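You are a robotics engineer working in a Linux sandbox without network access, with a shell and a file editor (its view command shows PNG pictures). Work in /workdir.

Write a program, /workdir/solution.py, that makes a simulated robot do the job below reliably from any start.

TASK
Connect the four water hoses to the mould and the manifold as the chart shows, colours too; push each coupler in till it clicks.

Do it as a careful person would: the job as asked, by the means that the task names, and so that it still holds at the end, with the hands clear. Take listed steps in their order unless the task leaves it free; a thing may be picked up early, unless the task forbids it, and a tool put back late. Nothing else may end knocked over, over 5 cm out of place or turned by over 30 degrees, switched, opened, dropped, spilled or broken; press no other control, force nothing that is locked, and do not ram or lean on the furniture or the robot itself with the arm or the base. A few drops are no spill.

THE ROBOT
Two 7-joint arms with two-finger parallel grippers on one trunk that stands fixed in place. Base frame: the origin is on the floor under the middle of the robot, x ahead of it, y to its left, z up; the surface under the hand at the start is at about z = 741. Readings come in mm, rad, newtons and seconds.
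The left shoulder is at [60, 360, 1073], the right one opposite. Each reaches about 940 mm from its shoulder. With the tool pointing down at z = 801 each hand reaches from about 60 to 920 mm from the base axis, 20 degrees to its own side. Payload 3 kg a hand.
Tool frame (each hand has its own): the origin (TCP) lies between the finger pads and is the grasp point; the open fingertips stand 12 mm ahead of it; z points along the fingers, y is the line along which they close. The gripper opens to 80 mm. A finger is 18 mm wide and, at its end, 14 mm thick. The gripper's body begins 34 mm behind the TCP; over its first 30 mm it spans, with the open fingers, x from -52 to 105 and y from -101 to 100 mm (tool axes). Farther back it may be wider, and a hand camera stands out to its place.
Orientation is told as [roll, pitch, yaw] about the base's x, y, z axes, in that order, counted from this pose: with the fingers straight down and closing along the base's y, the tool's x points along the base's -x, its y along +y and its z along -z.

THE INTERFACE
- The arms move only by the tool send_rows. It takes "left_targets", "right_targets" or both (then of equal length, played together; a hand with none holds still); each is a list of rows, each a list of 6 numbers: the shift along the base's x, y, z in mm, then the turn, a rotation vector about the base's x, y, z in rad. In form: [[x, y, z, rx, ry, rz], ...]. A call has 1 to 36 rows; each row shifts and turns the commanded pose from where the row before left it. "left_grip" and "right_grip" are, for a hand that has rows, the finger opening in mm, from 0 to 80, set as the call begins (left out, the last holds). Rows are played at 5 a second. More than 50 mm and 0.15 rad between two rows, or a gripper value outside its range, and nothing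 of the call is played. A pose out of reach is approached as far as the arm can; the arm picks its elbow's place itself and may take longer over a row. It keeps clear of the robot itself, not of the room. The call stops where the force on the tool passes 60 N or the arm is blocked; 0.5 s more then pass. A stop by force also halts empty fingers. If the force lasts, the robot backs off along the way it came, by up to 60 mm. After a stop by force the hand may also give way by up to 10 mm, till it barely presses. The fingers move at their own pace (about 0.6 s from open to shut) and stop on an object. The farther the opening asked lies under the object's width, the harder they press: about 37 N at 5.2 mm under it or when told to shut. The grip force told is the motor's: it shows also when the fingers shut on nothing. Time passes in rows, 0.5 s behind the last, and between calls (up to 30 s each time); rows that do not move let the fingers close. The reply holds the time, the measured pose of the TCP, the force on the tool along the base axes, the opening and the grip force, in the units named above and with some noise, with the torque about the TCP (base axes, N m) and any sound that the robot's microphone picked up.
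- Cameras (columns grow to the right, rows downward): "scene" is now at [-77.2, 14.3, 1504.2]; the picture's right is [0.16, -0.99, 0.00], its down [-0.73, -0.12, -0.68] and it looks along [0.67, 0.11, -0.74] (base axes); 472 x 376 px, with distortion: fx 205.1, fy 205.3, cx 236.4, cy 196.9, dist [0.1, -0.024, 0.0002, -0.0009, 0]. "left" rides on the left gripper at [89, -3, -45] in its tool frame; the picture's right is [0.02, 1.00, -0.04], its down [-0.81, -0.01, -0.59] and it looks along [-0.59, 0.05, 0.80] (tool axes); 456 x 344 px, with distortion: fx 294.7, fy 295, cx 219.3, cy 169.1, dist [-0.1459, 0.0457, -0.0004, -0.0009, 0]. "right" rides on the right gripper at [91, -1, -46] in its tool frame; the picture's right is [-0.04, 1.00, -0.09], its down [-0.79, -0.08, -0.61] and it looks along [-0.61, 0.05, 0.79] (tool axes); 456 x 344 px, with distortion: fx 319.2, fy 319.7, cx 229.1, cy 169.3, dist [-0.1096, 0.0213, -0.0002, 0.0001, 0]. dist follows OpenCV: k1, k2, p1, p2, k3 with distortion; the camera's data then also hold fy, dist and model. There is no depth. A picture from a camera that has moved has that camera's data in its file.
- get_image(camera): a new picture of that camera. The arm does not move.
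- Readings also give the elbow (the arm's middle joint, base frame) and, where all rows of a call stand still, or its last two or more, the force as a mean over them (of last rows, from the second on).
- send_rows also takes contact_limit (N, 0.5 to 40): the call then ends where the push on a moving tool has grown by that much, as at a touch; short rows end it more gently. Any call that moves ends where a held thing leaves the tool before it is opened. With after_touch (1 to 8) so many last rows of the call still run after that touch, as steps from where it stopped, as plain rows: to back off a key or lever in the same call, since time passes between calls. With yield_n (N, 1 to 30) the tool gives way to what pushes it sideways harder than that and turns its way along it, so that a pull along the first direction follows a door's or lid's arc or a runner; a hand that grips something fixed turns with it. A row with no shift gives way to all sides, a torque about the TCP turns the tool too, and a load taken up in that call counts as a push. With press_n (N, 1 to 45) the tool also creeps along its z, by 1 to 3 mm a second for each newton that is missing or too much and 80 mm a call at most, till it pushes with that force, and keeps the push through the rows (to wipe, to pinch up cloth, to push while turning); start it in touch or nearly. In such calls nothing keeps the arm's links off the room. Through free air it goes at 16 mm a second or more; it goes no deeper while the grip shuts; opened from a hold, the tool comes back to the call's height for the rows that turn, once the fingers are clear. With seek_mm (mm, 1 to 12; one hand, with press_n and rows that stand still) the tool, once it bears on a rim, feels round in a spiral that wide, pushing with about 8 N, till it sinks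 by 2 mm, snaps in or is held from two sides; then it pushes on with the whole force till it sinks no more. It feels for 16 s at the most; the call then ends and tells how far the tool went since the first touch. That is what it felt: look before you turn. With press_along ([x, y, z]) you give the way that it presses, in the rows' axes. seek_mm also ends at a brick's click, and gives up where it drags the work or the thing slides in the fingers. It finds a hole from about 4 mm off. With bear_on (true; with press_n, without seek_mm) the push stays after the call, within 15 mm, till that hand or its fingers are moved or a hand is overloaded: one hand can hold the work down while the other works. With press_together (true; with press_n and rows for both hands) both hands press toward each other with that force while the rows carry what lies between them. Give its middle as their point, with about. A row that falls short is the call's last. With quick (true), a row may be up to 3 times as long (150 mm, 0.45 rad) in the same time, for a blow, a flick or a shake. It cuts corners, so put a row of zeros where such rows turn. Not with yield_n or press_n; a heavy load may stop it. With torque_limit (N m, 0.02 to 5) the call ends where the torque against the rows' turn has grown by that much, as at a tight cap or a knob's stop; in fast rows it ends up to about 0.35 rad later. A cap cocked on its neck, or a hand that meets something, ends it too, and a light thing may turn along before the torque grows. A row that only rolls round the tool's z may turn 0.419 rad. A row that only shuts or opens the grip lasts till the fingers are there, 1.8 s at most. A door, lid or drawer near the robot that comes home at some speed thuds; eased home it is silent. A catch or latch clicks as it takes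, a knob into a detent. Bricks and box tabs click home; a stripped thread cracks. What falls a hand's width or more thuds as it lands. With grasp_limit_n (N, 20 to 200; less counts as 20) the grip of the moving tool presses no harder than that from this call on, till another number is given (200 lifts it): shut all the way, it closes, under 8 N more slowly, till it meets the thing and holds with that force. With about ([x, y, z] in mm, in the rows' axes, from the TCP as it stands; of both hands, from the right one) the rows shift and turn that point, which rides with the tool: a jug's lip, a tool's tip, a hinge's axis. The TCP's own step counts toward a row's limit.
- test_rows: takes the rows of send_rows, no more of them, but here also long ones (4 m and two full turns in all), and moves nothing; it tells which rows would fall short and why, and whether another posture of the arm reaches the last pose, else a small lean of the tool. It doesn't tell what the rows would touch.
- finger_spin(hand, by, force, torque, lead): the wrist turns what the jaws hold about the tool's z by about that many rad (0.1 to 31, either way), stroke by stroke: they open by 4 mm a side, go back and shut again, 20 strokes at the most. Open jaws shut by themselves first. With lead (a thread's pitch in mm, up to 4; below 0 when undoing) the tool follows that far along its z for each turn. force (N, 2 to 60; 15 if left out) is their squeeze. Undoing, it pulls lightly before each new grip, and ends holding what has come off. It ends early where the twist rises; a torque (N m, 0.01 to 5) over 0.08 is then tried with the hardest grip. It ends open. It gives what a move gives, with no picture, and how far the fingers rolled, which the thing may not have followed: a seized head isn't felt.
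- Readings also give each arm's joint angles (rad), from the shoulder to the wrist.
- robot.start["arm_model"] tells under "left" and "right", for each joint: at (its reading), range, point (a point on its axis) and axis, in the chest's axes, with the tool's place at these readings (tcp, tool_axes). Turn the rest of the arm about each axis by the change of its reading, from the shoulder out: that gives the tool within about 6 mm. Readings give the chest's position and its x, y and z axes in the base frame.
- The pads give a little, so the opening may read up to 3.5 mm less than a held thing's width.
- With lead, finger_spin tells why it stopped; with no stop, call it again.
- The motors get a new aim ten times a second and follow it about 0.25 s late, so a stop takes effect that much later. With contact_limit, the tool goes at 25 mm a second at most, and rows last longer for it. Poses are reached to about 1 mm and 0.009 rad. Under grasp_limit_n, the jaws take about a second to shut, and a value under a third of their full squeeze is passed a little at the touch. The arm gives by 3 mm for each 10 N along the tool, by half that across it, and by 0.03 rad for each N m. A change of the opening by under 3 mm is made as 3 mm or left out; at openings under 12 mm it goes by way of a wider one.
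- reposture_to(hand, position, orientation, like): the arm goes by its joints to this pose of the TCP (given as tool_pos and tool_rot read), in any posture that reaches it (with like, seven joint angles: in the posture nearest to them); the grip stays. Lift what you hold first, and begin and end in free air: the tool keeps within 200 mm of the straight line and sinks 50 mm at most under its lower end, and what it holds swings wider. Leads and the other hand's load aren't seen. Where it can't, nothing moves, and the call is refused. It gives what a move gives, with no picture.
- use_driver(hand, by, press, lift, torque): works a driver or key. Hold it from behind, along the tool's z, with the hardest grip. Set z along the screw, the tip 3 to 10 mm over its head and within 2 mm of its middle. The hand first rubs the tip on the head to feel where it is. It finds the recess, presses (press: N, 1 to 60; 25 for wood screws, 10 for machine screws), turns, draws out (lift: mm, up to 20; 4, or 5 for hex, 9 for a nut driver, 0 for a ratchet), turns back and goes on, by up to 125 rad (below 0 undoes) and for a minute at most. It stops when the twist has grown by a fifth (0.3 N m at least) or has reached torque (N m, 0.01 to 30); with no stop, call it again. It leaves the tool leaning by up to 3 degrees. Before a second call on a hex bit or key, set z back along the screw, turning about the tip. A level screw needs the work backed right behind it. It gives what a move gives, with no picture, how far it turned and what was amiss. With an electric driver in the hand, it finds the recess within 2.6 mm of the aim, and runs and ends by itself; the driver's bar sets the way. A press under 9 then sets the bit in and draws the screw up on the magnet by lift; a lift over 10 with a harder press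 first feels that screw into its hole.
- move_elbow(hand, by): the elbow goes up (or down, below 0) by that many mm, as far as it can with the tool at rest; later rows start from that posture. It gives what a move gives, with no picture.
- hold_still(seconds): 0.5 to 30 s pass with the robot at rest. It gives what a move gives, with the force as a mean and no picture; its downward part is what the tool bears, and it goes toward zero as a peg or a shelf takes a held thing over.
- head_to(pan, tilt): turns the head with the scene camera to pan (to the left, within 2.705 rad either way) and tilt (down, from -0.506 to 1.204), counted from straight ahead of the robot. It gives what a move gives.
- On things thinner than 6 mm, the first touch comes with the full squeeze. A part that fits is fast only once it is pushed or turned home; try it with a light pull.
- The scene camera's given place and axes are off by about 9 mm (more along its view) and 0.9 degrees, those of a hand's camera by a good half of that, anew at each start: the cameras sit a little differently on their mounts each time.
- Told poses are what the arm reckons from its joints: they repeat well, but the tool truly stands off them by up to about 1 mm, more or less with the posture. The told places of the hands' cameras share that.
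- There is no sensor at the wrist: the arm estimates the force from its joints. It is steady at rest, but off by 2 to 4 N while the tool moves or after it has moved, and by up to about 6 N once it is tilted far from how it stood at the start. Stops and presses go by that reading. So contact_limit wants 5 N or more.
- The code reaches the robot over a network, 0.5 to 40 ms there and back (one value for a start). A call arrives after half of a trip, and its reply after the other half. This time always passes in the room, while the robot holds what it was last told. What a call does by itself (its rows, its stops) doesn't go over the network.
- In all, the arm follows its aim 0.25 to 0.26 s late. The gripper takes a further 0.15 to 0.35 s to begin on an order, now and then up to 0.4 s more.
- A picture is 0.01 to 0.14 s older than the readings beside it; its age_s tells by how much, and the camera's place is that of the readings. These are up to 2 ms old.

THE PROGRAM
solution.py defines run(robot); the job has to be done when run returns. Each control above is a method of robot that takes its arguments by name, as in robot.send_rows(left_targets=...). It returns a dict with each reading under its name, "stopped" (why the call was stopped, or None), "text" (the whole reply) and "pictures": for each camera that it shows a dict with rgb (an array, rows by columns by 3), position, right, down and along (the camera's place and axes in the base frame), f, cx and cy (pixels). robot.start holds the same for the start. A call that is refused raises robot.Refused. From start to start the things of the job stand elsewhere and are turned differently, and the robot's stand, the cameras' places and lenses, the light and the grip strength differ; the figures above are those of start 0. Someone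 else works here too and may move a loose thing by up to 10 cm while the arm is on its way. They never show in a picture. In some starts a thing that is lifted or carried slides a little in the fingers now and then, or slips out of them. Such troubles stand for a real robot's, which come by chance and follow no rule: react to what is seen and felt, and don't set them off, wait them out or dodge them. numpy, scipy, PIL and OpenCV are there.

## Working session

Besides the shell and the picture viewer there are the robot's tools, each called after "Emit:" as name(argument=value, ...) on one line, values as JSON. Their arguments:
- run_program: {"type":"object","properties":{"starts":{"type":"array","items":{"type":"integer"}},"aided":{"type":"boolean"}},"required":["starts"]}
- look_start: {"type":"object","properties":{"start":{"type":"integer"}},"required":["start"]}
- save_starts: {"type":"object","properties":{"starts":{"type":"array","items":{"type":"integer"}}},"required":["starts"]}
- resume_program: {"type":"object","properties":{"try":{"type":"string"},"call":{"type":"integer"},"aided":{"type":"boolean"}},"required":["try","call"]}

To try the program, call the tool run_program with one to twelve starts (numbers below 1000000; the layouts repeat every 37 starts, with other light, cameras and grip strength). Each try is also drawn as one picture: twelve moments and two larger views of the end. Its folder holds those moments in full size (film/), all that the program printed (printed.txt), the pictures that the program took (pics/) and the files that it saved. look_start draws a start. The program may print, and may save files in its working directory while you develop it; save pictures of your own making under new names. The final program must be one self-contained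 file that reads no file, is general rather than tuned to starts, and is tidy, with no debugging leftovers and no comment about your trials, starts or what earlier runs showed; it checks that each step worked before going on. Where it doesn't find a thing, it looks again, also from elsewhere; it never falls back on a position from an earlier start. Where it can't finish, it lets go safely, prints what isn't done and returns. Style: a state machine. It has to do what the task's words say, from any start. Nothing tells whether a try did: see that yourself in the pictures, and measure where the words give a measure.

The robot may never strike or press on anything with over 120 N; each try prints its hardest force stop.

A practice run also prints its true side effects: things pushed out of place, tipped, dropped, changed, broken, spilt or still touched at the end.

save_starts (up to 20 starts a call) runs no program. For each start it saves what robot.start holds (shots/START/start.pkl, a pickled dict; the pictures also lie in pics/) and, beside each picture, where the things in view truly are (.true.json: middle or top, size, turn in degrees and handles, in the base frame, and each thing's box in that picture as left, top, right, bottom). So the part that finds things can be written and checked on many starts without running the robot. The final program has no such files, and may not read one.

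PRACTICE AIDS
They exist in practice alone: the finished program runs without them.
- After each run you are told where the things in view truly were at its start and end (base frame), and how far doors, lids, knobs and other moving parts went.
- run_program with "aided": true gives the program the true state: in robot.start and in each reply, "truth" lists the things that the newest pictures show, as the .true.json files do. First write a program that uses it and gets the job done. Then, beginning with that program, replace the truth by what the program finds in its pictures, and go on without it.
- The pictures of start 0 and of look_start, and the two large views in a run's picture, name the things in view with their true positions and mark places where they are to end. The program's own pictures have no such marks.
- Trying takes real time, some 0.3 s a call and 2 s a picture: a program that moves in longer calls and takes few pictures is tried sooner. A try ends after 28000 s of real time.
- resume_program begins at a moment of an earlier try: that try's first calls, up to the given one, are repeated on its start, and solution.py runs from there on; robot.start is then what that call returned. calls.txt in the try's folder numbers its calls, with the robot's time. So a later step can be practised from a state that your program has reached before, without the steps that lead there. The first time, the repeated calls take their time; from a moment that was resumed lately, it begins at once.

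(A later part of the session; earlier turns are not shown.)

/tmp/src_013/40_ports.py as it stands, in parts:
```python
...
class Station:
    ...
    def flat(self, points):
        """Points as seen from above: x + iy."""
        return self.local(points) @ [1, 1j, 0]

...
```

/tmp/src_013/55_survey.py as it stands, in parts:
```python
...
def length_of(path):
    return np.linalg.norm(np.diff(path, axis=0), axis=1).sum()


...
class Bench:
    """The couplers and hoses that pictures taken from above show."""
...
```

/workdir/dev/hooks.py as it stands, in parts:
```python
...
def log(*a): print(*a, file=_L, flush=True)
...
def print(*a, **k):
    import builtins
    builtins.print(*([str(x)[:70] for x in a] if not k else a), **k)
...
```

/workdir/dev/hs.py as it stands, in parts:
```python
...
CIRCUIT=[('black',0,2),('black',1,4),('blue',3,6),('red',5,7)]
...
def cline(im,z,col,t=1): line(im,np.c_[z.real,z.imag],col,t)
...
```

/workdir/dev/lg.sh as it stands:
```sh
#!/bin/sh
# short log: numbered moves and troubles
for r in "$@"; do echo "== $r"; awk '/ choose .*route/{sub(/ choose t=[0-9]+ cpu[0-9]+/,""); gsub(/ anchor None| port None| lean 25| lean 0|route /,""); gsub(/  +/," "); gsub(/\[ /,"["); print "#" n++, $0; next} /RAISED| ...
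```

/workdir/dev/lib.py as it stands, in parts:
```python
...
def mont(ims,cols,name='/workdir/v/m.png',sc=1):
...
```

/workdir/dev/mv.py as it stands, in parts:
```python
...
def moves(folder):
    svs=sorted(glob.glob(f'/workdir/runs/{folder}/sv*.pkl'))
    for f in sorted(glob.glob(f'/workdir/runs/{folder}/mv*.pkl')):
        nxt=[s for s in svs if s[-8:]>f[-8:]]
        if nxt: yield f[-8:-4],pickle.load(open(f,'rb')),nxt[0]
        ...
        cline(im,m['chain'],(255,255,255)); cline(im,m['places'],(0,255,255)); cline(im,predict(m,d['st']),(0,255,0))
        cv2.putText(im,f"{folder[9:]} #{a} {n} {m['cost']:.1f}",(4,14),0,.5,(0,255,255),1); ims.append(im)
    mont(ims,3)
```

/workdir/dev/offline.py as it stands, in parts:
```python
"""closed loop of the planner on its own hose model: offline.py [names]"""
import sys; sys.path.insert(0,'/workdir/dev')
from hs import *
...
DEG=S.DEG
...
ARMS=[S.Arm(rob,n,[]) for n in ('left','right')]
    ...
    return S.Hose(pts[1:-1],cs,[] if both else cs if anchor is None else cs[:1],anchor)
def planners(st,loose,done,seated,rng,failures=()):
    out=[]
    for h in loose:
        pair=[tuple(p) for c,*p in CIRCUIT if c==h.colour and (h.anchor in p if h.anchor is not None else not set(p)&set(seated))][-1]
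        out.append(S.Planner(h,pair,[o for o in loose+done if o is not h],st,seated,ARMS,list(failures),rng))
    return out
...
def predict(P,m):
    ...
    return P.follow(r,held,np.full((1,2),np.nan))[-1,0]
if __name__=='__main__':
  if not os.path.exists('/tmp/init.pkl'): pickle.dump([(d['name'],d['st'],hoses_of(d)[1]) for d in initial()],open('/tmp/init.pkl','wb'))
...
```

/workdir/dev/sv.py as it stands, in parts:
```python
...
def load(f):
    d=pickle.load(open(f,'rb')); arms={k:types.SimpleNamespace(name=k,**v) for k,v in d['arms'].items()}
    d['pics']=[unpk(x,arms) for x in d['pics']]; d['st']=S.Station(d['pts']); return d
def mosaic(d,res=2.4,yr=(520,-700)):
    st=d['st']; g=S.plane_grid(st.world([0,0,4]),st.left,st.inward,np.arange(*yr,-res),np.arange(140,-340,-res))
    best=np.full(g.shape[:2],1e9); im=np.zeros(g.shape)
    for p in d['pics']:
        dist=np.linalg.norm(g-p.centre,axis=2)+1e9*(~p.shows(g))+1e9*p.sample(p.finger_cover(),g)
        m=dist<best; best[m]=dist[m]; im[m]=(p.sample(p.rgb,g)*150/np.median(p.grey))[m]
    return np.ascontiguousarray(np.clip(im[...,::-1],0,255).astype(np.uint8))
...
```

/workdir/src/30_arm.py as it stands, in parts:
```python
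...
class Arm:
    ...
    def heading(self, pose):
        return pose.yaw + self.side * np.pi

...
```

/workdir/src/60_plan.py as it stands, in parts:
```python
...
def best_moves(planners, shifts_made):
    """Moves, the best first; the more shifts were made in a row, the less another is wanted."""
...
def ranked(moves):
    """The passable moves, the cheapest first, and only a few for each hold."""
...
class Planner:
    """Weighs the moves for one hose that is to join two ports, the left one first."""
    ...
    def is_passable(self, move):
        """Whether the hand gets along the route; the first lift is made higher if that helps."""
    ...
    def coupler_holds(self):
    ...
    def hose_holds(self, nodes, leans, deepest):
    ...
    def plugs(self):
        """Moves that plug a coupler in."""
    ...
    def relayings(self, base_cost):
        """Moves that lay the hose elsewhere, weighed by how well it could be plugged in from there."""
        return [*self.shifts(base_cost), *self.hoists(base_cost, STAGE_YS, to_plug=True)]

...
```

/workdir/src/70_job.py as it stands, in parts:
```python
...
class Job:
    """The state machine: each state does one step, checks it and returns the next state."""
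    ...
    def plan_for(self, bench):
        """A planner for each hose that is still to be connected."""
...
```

```bash
cd /workdir && cat > dev/why.py <<'E'
"""why.py folder i ... : what the planner makes of survey i"""
import sys; sys.path.insert(0,'/workdir/dev')
from offline import *
def setup(folder,i):
    d=load(sorted(glob.glob(f'/workdir/runs/{folder}/sv*.pkl'))[i])
    J=S.Job.__new__(S.Job); J.station=d['st']; J.circuit=CIRCUIT; J.seated=d['seated']; J.arms=ARMS; J.failures=d['failures']; J.chance=np.random.default_rng(0)
    return d,J,J.plan_for(S.Bench(d['pics'],d['st'],d['seated']))
def show(m):
    st=m.planner.station
    return f"{m.cost:.1f} {m.hold.arm.name[0].upper()} {m.planner.hose.colour} n{m.hold.node} port {m.port} lean {m.grasp.pitch/DEG:.0f} "+' '.join(f"{st.flat(p.point).real:.0f},{st.flat(p.point).imag:.0f}@{(m.hold.arm.heading(p)-st.heading)/DEG:.0f}" for p in m.route)
def ease(m): a=m.hold.arm; return a.linkage.ease(S.PARK_POSTURES,[a.park,*m.poses]).max()
if __name__=='__main__':
    ims=[]
    for a in sys.argv[1:]:
        if not a.lstrip('-').isdigit(): folder=a; continue
        d,J,Ps=setup(folder,int(a)); print('==',folder,a,d['seated']); im=mosaic(d)
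        for P in Ps: cline(im,P.chain,(255,255,255))
        P=min(Ps,key=S.Planner.place_in_line)
        print(P.hose.colour,P.hose.anchor,'len %.0f'%S.length_of(P.hose.path),'holds',[(h.arm.name[0],h.node) for h in P.coupler_holds()],sorted({h.node for h in P.hose_holds(range(2,13),(0,15,-15,30),270)}))
        for name,ms in (('plug',list(P.plugs())),('relay',P.relayings(.4))):
            ms.sort(key=lambda m:m.cost); print(' ',name,len(ms))
            for m in ms[:1]: print('    raw',show(m),P.is_passable(m))
            for m in S.itertools.islice(S.ranked(ms),3): print('    ok ',show(m),'ease %.2f'%ease(m))
        for k,m in enumerate(S.itertools.islice(S.best_moves(Ps,0),80)):
            if ease(m)>=.15:
                print('  chosen',k,show(m)); cline(im,np.array([d['st'].flat(p.point) for p in m.route]),(0,255,255)); cline(im,predict(m.planner,m),(0,255,0)); break
        cv2.putText(im,f'{folder[9:]} #{a}',(4,14),0,.5,(0,255,255),1); ims.append(im)
    mont(ims,3)
E
python dev/why.py 017_start20 4 017_start23 0 5
```

```text
== 017_start20 4 {3: 'blue', 6: 'blue', 7: 'red'}
red 7 len 395 holds [] [9, 10, 11, 12]
  plug 0
  relay 0
  chosen 0 7.0 L black n14 port None lean 25 -106,421@-10 -130,420@-10 -211,324@67 -161,229@105
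== 017_start23 0 {}
blue None len 397 holds [] [3]
  plug 0
  relay 400
    raw 5.9 L blue n3 port None lean 30 -61,-201@30 -130,-201@30 -165,-201@34 -185,-200@32 True
    ok  5.9 L blue n3 port None lean 30 -61,-201@30 -130,-201@30 -165,-201@34 -185,-200@32 ease 0.52
    ok  5.9 R blue n3 port None lean 30 -61,-201@30 -147,-201@30 -159,-205@35 -172,-209@34 ease 0.48
    ok  5.9 R blue n3 port None lean 30 -61,-201@30 -130,-201@30 -140,-208@37 -150,-215@36 ease 0.48
  chosen 0 4.3 L red n14 port 5 lean 25 -194,118@125 -196,121@125 -130,80@62 -130,-120@0
== 017_start23 5 {5: 'red', 7: 'red'}
blue None len 388 holds [] []
  plug 0
  relay 0
  chosen 0 6.5 L black n0 port 4 lean 25 -75,110@27 -130,112@27 -130,28@27 -130,-72@0
```

```bash
cd /workdir && awk '/^3[23][0-9] choose/{p=1} /^50[0-9] survey/{p=0} p' runs/017_start16/log.txt | grep -v ease | cut -c1-190 | head -42; awk '$1>=350 && $1<=366' runs/017_start16/joints.txt | cut -d'|' -f2- ; grep -n "passed its" runs/017_start14/log.txt
```

```text
330 choose t=604 cpu1 left black node 14 anchor None port 4 cost 0.5 lean 25 route [-160   16]@-41 [-157   14]@-41 [-250   28]@-21 [-130  -72]@-0
    fit bla[-157.6   14.5    8.5] h-41.0 r0.0 ro0 s1.000 -> bla[-156.8   12.9    7.2] h-39.7 r0.6 ro1 s0.990 q0.92 [-155.8   12.8    8.3] -39 90
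333 take_coupler t=621 cpu0 w 18.5
    fit bla[-127.1  -72.2   87.2] h-0.0 r0.2 ro1 s0.990 -> bla[-126.3  -72.1   87.1] h-0.2 r-0.1 ro-0 s0.990 q0.98 [-125.8  -72.4   87.3] 0 90
348 line_up t=643 cpu0 at [-34.8 -71.8  59.1] pitch 25.1 F [-1.8 -1.  -0.8] w 18.5
     ['the left tool went since the first touch: [-0.1, -0.1, 0.2]', 'stopped in row 3 (left hand): it sank and bears again, or is held from two sides; the commanded pose is now the measured
    call 355 stopped=it sank and bears again, or is held from two sides heard=None F=[-4.7, -1.7, -3.5] at [-17.4 -72.   59.6] w=18.5
355 push_home RAISED Setback('the coupler did not snap in') [-12.7 -72.1  58.4]
361 recover t=682 cpu0 
369 survey t=696 cpu2 3:-0.6/0.93 6:-0.4/0.94 5:-0.4/0.99 7:0.2/0.99
382 choose t=706 cpu1 left black node 0 anchor None port 4 cost 0.4 lean 25 route [-179  -36]@-4 [-175  -36]@-4 [-130  -72]@-0 [-130  -72]@-0
    fit bla[-176.7  -34.2    8.5] h-3.5 r0.0 ro0 s1.000 -> bla[-174.6  -34.9    7. ] h-5.8 r-0.3 ro2 s0.991 q0.93 [-173.6  -34.6    8.3] -6 90
385 take_coupler t=723 cpu0 w 18.5
    fit bla[-126.3  -71.3   88.9] h0.2 r0.1 ro2 s0.991 -> bla[-125.8  -71.1   88.7] h0.1 r-0.2 ro1 s0.991 q0.98 [-125.9  -71.4   88.3] 0 90
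401 line_up t=737 cpu0 at [-34.6 -71.7  59.1] pitch 24.8 F [-0.3 -4.2 -4.7] w 18.5
     ['the left tool went since the first touch: [0.7, -0.2, -0.5]', 'stopped in row 3 (left hand): it sank and bears again, or is held from two sides; the commanded pose is now the measured
    call 408 stopped=it sank and bears again, or is held from two sides heard=None F=[-4.6, -2.2, -3.6] at [-16.7 -72.   59. ] w=18.5
408 push_home RAISED Setback('the coupler did not snap in') [-12.7 -72.1  58.2]
414 recover t=776 cpu0 
423 survey t=789 cpu2 3:-0.8/0.93 6:-0.5/0.93 5:-0.5/1.00 7:0.4/0.99
436 choose t=806 cpu6 left black node 0 anchor None port 4 cost 1.4 lean 25 route [-179  -35]@-4 [-175  -35]@-4 [-130  -72]@-0 [-130  -72]@-0
    fit bla[-176.7  -36.5    8.5] h-3.5 r0.0 ro0 s1.000 -> bla[-174.6  -35.5    7.9] h-2.0 r0.3 ro2 s0.986 q0.91 [-173.5  -35.6    8.3] -2 90
439 take_coupler t=823 cpu0 w 18.5
    fit bla[-125.   -72.3   88.6] h0.3 r-0.2 ro2 s0.986 -> bla[-124.2  -72.1   89.2] h0.2 r-0.5 ro1 s0.986 q0.98 [-124.8  -72.3   88.3] 0 90
455 line_up t=836 cpu0 at [-35.3 -71.6  58.6] pitch 25.8 F [-4.3  0.3 -2.2] w 18.5
    call 461 stopped=it sank and bears again, or is held from two sides heard=snap F=[-1.5, -0.6, -3.8] at [-13.8 -71.9  59.1] w=18.5
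465 survey t=866 cpu2 4:-0.2/0.81 3:-0.8/0.94 6:-0.4/0.93 5:-0.5/1.00 7:0.2/0.99
478 choose t=876 cpu0 left black node 0 anchor 4 port 1 cost 0.4 lean 25 route [-171   91]@64 [-169   94]@64 [-130   72]@0 [-130   72]@0
    fit bla[-170.6   91.6    8.5] h64.0 r0.0 ro0 s1.000 -> bla[-169.9   93.1    7.1] h66.2 r-0.3 ro1 s0.992 q0.92 [-169.5   94.     8.3] 66 90
481 take_coupler t=892 cpu1 w 18.5
    fit bla[-126.8   71.2   88. ] h-0.3 r0.2 ro1 s0.992 -> bla[-126.4   71.6   87.8] h-0.3 r-0.2 ro2 s0.992 q0.98 [-125.8   71.    88.3] 0 90
497 line_up t=905 cpu0 at [-33.9  71.3  59.2] pitch 25.6 F [-2.7 -3.  -2.2] w 18.5
    call 503 stopped=it sank and bears again, or is held from two sides heard=snap F=[2.9, -2.7, -2.5] at [-15.6  71.9  58.7] w=18.5
 563.9 50.3 817.2 | -3.9 -1.3 -4.0 | 18.5
 589.2 48.8 807.6 | -3.2 -3.1 -3.7 | 18.5
 588.7 49.1 806.7 | -1.7 -1.0 -0.8 | 18.5
 588.8 49.2 806.8 | -1.8 -1.0 -0.8 | 18.5
 606.2 47.8 807.3 | -4.7 -1.7 -3.5 | 18.5
 608.3 47.6 806.5 | -29.6 5.2 0.7 | 18.5
 608.0 47.7 806.5 | -9.0 -2.2 -2.9 | 18.5
 611.2 47.3 806.1 | -39.1 11.2 -1.9 | 18.5
 610.8 47.4 806.2 | -8.7 -1.2 -3.4 | 18.5
 611.2 47.2 806.3 | -54.4 17.5 3.8 | 18.5
 610.9 47.4 806.1 | -9.9 -0.4 -1.1 | 18.5
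 566.9 51.2 818.3 | -2.1 -3.1 -3.6 | 18.5
 493.0 55.9 842.4 | -2.9 -2.5 -3.1 | 18.5
 453.1 95.5 841.5 | -1.5 -4.4 -4.2 | 18.5
 453.0 95.7 766.2 | -2.8 -1.1 -1.9 | 18.5
 453.0 95.7 766.2 | -2.7 -1.2 -1.5 | 29.6
94:    call 601 stopped=the force on the tool passed its limit at 67 N (the readings are from after the stop) heard=None F=[-10.6, -0.4, 0.7] at [-13.1  23.5  58.9] w=19.0
```

```bash
cd /workdir && cat > dev/snap.py <<'E'
import glob,re,sys,numpy as np
for f in sorted(sum((glob.glob(f'/workdir/runs/{r}*/log.txt') for r in sys.argv[1:]),[])):
    out=[]
    J={int(l.split()[0]):l.split('|') for l in open(f[:-7]+'joints.txt')}
    for l in open(f):
        m=re.search(r'choose.* (\w)\w+ (\w+) node \d+ anchor (\w+) port (\d)',l)
        if m: tag=m[1].upper()+'123456SR'[int(m[4])]+("" if m[3]=='None' else "'")
        m=re.search(r'line_up .* at \[\s*(\S+)',l)
        if m: home=float(m[1])+5+13.9
        m=re.search(r'call (\d+) stopped=it sank.*heard=(\w+).* at \[\s*(\S+)',l)
        if m: out.append(f"{tag}{float(m[3])-home:+.1f}"+('' if m[2]=='snap' else '?'))
        m=re.match(r'(\d+) push_home',l)
        if m:
            n=int(m[1]); out[-1]+='('+','.join(f"{-float(J[k][2].split()[0]):.0f}" for k in (n+1,n+3,n+5) if k in J and float(J[k][3])<22)+('FAIL' if 'RAISED' in l else '')+')'
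    print(f.split('/')[-2],*out)
E
python dev/snap.py 015 016 017
```

```text
015_start0 RR-0.1 L6'-0.3 L4+0.1 RS'-4.3?(19) L5-0.2 L2'+0.8 L3+0.5 L1'-0.0
015_start1 RS+0.3 L4'+1.3 L6+0.8 RR'+1.3 L5+1.3 L2'+0.6 L3+0.9 L1'+0.7
015_start11 RS-2.0?(35,43)(36,44) RR-2.0?(34,44) L6'-1.1?(32,42) L5-1.5?(33,44) L2'-1.4?(31,43,50) L3-1.2?(34,43) L1'-1.7?(34,43)
015_start12 L4-1.0 RS'+0.2 L6-1.0 RR'+0.6 L5+0.3 L2'-0.2 L3-0.3 L1'-0.7
015_start4 RS-0.3 L4'+0.4 RR-0.1 L6'+1.0 L5+0.6 L2'+1.2 L3+1.4 L1'+1.2
015_start7 RS-1.0 L4'-0.4 RR-1.4 L6'+0.5 L5-0.7 L2'-0.1 L3-0.3 L1'-0.0
016_start0 RR-0.8 L6'-0.5 L4-0.5 RS'-0.2 L5+0.4 L2'+0.2 L3-0.1 L1'+0.1
016_start4 L4+0.1 RS'-0.2 RR+0.4 L6'+0.9 L5+0.4 L2'+1.1 L3+0.0 L1'+0.9
016_start5 RS-0.5 L4'+0.4 RR-0.1 L6'+0.4 L5+0.3 L2'+0.2 L3+0.8 L1'+0.9
016_start6 L4+0.5 RS'+1.1 L6+0.7 RR'+1.2 L5-0.1 L2'+0.1 L3+0.7 L1'-1.6?(34)
016_start8 RS+0.3 L4'-0.5 RR-0.2 L6'-1.0 L5+0.3 L2'+0.4 L3-0.5 L1'-0.5
016_start9 R4-1.1 RS'+0.5 L6-0.2?(35,46) RR'-0.9?(36) L5+0.5?(33,46) L2'+1.0 L3-0.3?(31) L1'+0.5
017_start10 RS-0.5?(32) L4'-0.6?(29,41) L6-1.6?(32,40) RR'-1.1?(31) L5-0.8?(30,41) L2'-0.0?(32,43) L3-1.1?(32,43) L1'-0.6?(31,42)
017_start13 RS-3.0?(38,50) R4'-1.1 RR-1.6?(38) L6'-1.2?(33) L5-0.6 L2'+0.1 L3-1.3?(34) L1'-1.1?(32)
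017_start14 RS+2.5 L4'+0.9 RR+3.1 R6'+2.2 R5+1.5 L2'+0.9 L3+1.9?(39,56,11FAIL) L3+0.3 L1'+0.7
017_start15 L4-0.8 RS'+0.7 L6+0.1 RR'+0.2 R5+1.2 L2'+0.1 L3-0.5 L1'-0.1
017_start16 L4-0.3 RS'+2.2 RR-1.4?(25) L6'-0.5 L5-1.5?(30,39,54FAIL) L5-1.0?(30,37,51FAIL) L5+2.6 L2'-0.6 L3-1.1?(28,41,56FAIL) L3-1.3?(28,42,52FAIL) L3+0.1 L1'-2.0?(30)
017_start17 RS+0.2?(35) L4'-1.8?(34,48) RR+0.0?(36) L6'-0.6?(33,46) L5-1.8?(38,48)(37) L3-1.3?(35,49) L1'-2.0?(34,47)
017_start18 RS-1.7?(33,39) L4'-1.9?(34,40) RR-1.1 R6'-1.8?(34) R5-2.2?(30) L2'-0.8?(31) L3+0.6 L1'-1.1?(31)
017_start19 RS+0.2 L4'-0.6 L4'-0.1 RR+0.3 L6'-0.1 R5+0.7 L2'+0.8 L3+0.0 L1'+0.1
017_start20 L4-1.8?(31,41) RS'-0.8 RR-2.3?(34) L5-0.5 L2'-0.1 L3-1.7?(30) L1'-0.1?(33)
017_start21 RS-2.4?(32) L4'-2.5?(27,37)(35) L6'-1.3 L5-1.8?(26,36) L2'-1.0 L3-1.5?(28,39) L1'-0.7
017_start22 L4-2.3?(28,40) RS'-2.1?(30,43) RR-2.1?(34,46) L6'-1.9?(29,38) L5-1.4?(30,44) L2'-1.5?(30,43) L3-2.2?(31,44) L1'-1.6?(31,43)
017_start23 L6-0.3 RR'-1.2 L5+0.3 L2'+0.0 L3+0.9 L1'+0.3
```

```bash
cd /workdir && python dev/mv.py 017_start19 0 1 2 3 4 5 6 7 8 017_start21 0 1 2 && dev/lg.sh 017_start19 | cut -c1-170 | head -18; grep -A4 -m1 "choose" runs/017_start21/log.txt | cut -c1-200;  grep -A4 "^201 choose\|^204 choose" runs/017_start19/log.txt | cut -c1-200
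```

```text
== 017_start19
#0 73 right blue node 14 port 6 cost 0.5 [-216 -200]@-89 [-216 -204]@-89 [-130 -257]@-0 [-130 -257]@-0
#1 119 left blue node 0 anchor 6 port 3 cost 0.4 [-201 67]@84 [-200 71]@84 [-130 -24]@0 [-130 -24]@0
#2 163 right red node 6 cost 1.9 [-116 -115]@-81 [-130 -115]@-81 [-304 -105]@-94 [-226 -96]@-90
    call 180 stopped=the force on the tool changed by as much as was asked heard=pop F=[-1.1, -2.8, -2.9] at [-166.6 -112.2   95.8
177 carry RAISED Setback("the right hand did not arrive (stopped in row 6 (right hand): the force on the tool changed by as much a
#3 201 left blue node 4 anchor 6 cost 3.7 [-157 -34]@231 [-157 -34]@231 [-196 -121]@217 [-236 -209]@232
    call 214 heard=None F=[-1.9, -0.2, 1.3] at [-155.7  -34.7   19.8] w=28.8
204 take_hose RAISED Setback('the fingers did not get down beside it') [-155.7  -34.7   19.8]
#4 228 left blue node 5 anchor 6 cost 3.1 [-164 -66]@259 [-164 -66]@259 [-204 -146]@251 [-244 -226]@275
#5 266 left blue node 3 anchor 6 cost 2.1 [-243 -164]@249 [-235 -164]@249 [-231 -109]@253 [-226 -54]@264
#6 304 left blue node 0 anchor 6 port 3 cost 0.4 [-213 40]@76 [-212 44]@76 [-130 -24]@0 [-130 -24]@0
#7 345 left red node 14 cost 2.5 [-131 122]@76 [-182 125]@76 [-206 10]@60 [-230 -105]@49
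#8 382 right red node 0 port 7 cost 0.4 [-81 -335]@1 [-130 -335]@1 [-130 -323]@-0 [-130 -323]@-0
#9 428 left red node 0 anchor 7 port 5 cost 0.4 [-259 -79]@76 [-258 -75]@76 [-130 -120]@0 [-130 -120]@0
#10 472 right black node 6 cost 1.7 [-175 -547]@18 [-175 -547]@18 [-145 80]@-113 [-145 80]@-113 [-145 80]@-113 [-218 170]@-113 [-249 209]@-113
#11 520 right black node 14 port 4 cost 0.5 [-219 52]@-74 [-218 48]@-74 [-190 28]@0 [-130 -72]@0
#12 559 left black node 0 anchor 4 port 1 cost 0.4 [-141 70]@54 [-138 73]@54 [-130 72]@0 [-130 72]@0
73 choose t=100 cpu7 right blue node 7 anchor None port None cost 2.0 lean 0 route [-127  -97]@-270 [-130  -97]@-270 [-173 -113]@-271 [-217 -129]@-269
    hose [-126.7  -96.7    5.5] [-1.   0.1 -1.5]
    call 86 stopped=the force on the tool changed by as much as was asked heard=None F=[-1.9, 0.3, 1.4] at [-127.1  -96.6   18. ] w=28.8
76 take_hose RAISED Setback('the fingers did not get down beside it') [-127.1  -96.6   18. ]
86 recover t=115 cpu0 
201 choose t=339 cpu43 left blue node 4 anchor 6 port None cost 3.7 lean 0 route [-157  -34]@231 [-157  -34]@231 [-196 -121]@217 [-236 -209]@232
    hose [-156.8  -33.9    6.6] [ 1.  -0.3  1.4]
    call 214 stopped=the force on the tool changed by as much as was asked heard=None F=[-1.9, -0.2, 1.3] at [-155.7  -34.7   19.8] w=28.8
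204 take_hose RAISED Setback('the fingers did not get down beside it') [-155.7  -34.7   19.8]
214 recover t=354 cpu0 
```

View /workdir/v/m.png

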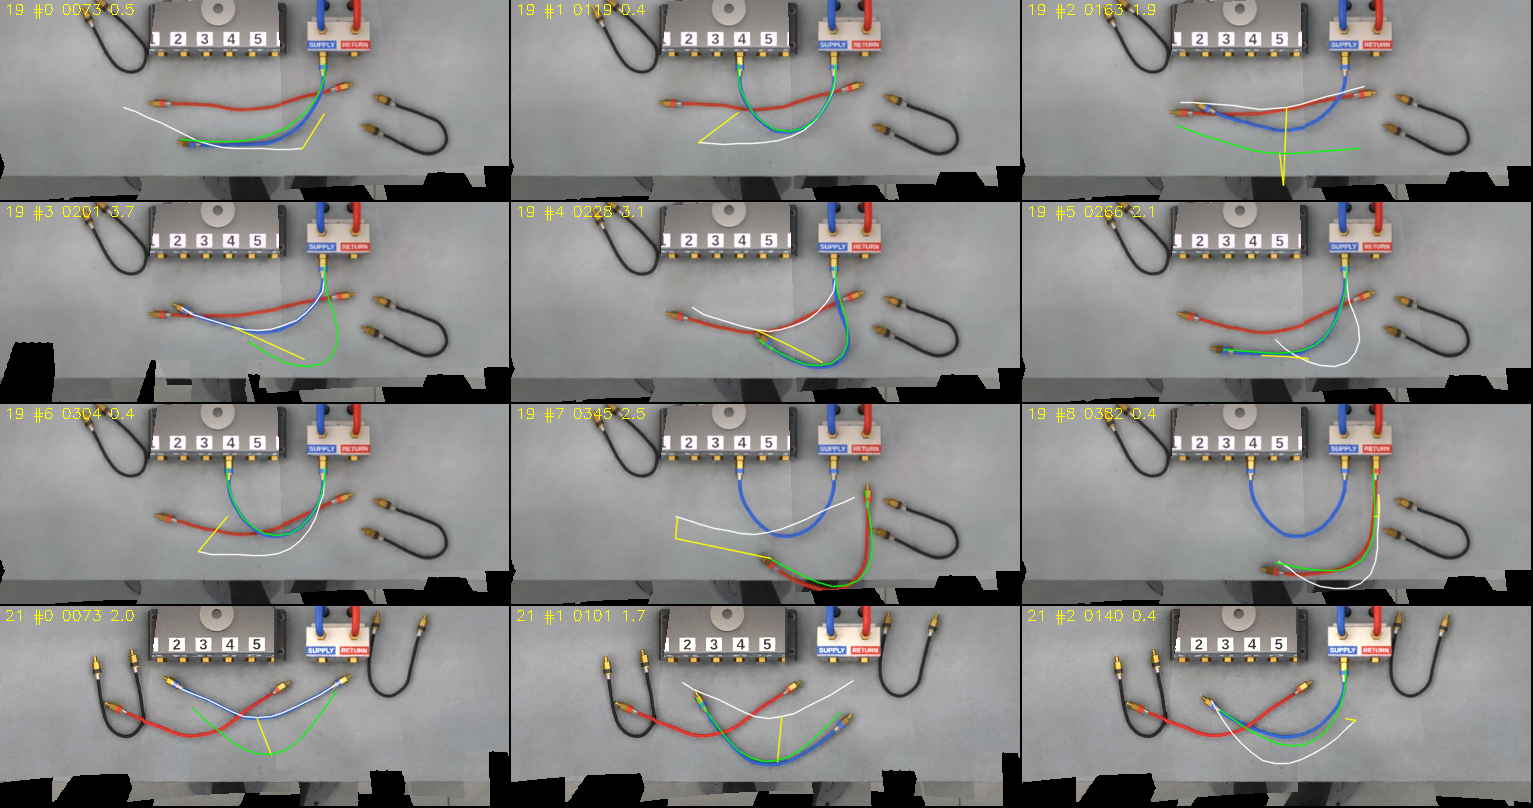

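```bash
cd /workdir && awk '$1>=83 && $1<=88' runs/017_start21/joints.txt; sed -n 84,87p runs/017_start21/calls.txt; awk '$1>=111 && $1<=117' runs/017_start21/joints.txt; sed -n 112,115p runs/017_start21/calls.txt; awk '$1>=211 && $1<=216' runs/017_start19/joints.txt; sed -n 212,215p runs/017_start19/calls.txt
```

```text
84 send r -1.089 -1.248 1.702 2.339 1.422 1.253 1.414 | 455.8 -83.0 849.3 | 0.6 0.6 0.3 | 28.8
85 send r -1.155 -1.306 1.868 2.302 1.562 1.176 1.381 | 454.7 -83.5 778.6 | 0.1 -1.0 0.0 | 28.8
86 send r -1.185 -1.326 1.925 2.276 1.609 1.143 1.368 | 456.1 -83.2 753.8 | -1.9 0.3 1.4 | 28.8
87 send r -1.025 -1.183 1.487 2.33 1.229 1.367 1.459 | 455.4 -83.3 940.8 | 0.1 0.9 2.2 | 28.8
88 send r -0.274 -0.721 0.553 2.69 0.164 0.66 -2.69 | 473.9 -266.2 1116.2 | -0.4 1.4 -1.1 | 28.8
84 108.6 s send_rows
85 110.2 s send_rows
86 112.1 s send_rows
87 114.6 s send_rows
112 send l -1.162 -1.358 1.74 1.848 1.405 1.354 1.845 | 456.1 -115.9 849.5 | -1.3 0.0 0.5 | 28.4
113 send l -1.199 -1.435 1.847 1.815 1.501 1.272 1.834 | 457.2 -115.5 778.4 | -0.3 0.0 0.6 | 28.4
114 send l -1.218 -1.461 1.895 1.794 1.534 1.237 1.822 | 455.8 -115.7 749.3 | -0.3 -0.2 1.0 | 28.4
115 send l -1.218 -1.463 1.895 1.792 1.538 1.23 1.829 | 457.3 -115.5 748.8 | -0.5 -0.3 0.3 | 28.4
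116 send l -1.216 -1.463 1.895 1.796 1.538 1.23 1.829 | 456.2 -115.9 749.3 | -1.1 -0.3 0.5 | 28.4
117 send l -1.216 -1.463 1.895 1.796 1.538 1.23 1.829 | 456.2 -115.9 749.3 | -0.9 -0.4 0.4 | 6.5
112 162.9 s send_rows
113 164.4 s send_rows
114 166.2 s send_rows
115 167.1 s send_rows
212 send l -1.087 -1.091 1.742 2.417 1.354 1.112 0.609 | 443.5 107.4 843.8 | -2.1 0.1 -0.6 | 28.8
213 send l -1.183 -1.157 1.927 2.372 1.517 1.03 0.555 | 444.0 107.3 774.9 | -1.1 -0.5 0.6 | 28.8
214 send l -1.223 -1.182 1.988 2.344 1.562 1.009 0.538 | 443.8 106.9 750.9 | -1.9 -0.2 1.3 | 28.8
215 send l -0.969 -1.042 1.478 2.416 1.14 1.244 0.682 | 442.6 107.5 939.9 | -1.3 -0.1 -2.6 | 28.8
216 send l -0.229 -0.513 0.709 2.515 0.182 0.557 -2.812 | 505.5 140.3 1121.5 | -1.1 -0.3 -1.0 | 28.8
212 348.2 s send_rows
213 349.8 s send_rows
214 351.8 s send_rows
215 354.4 s send_rows
```

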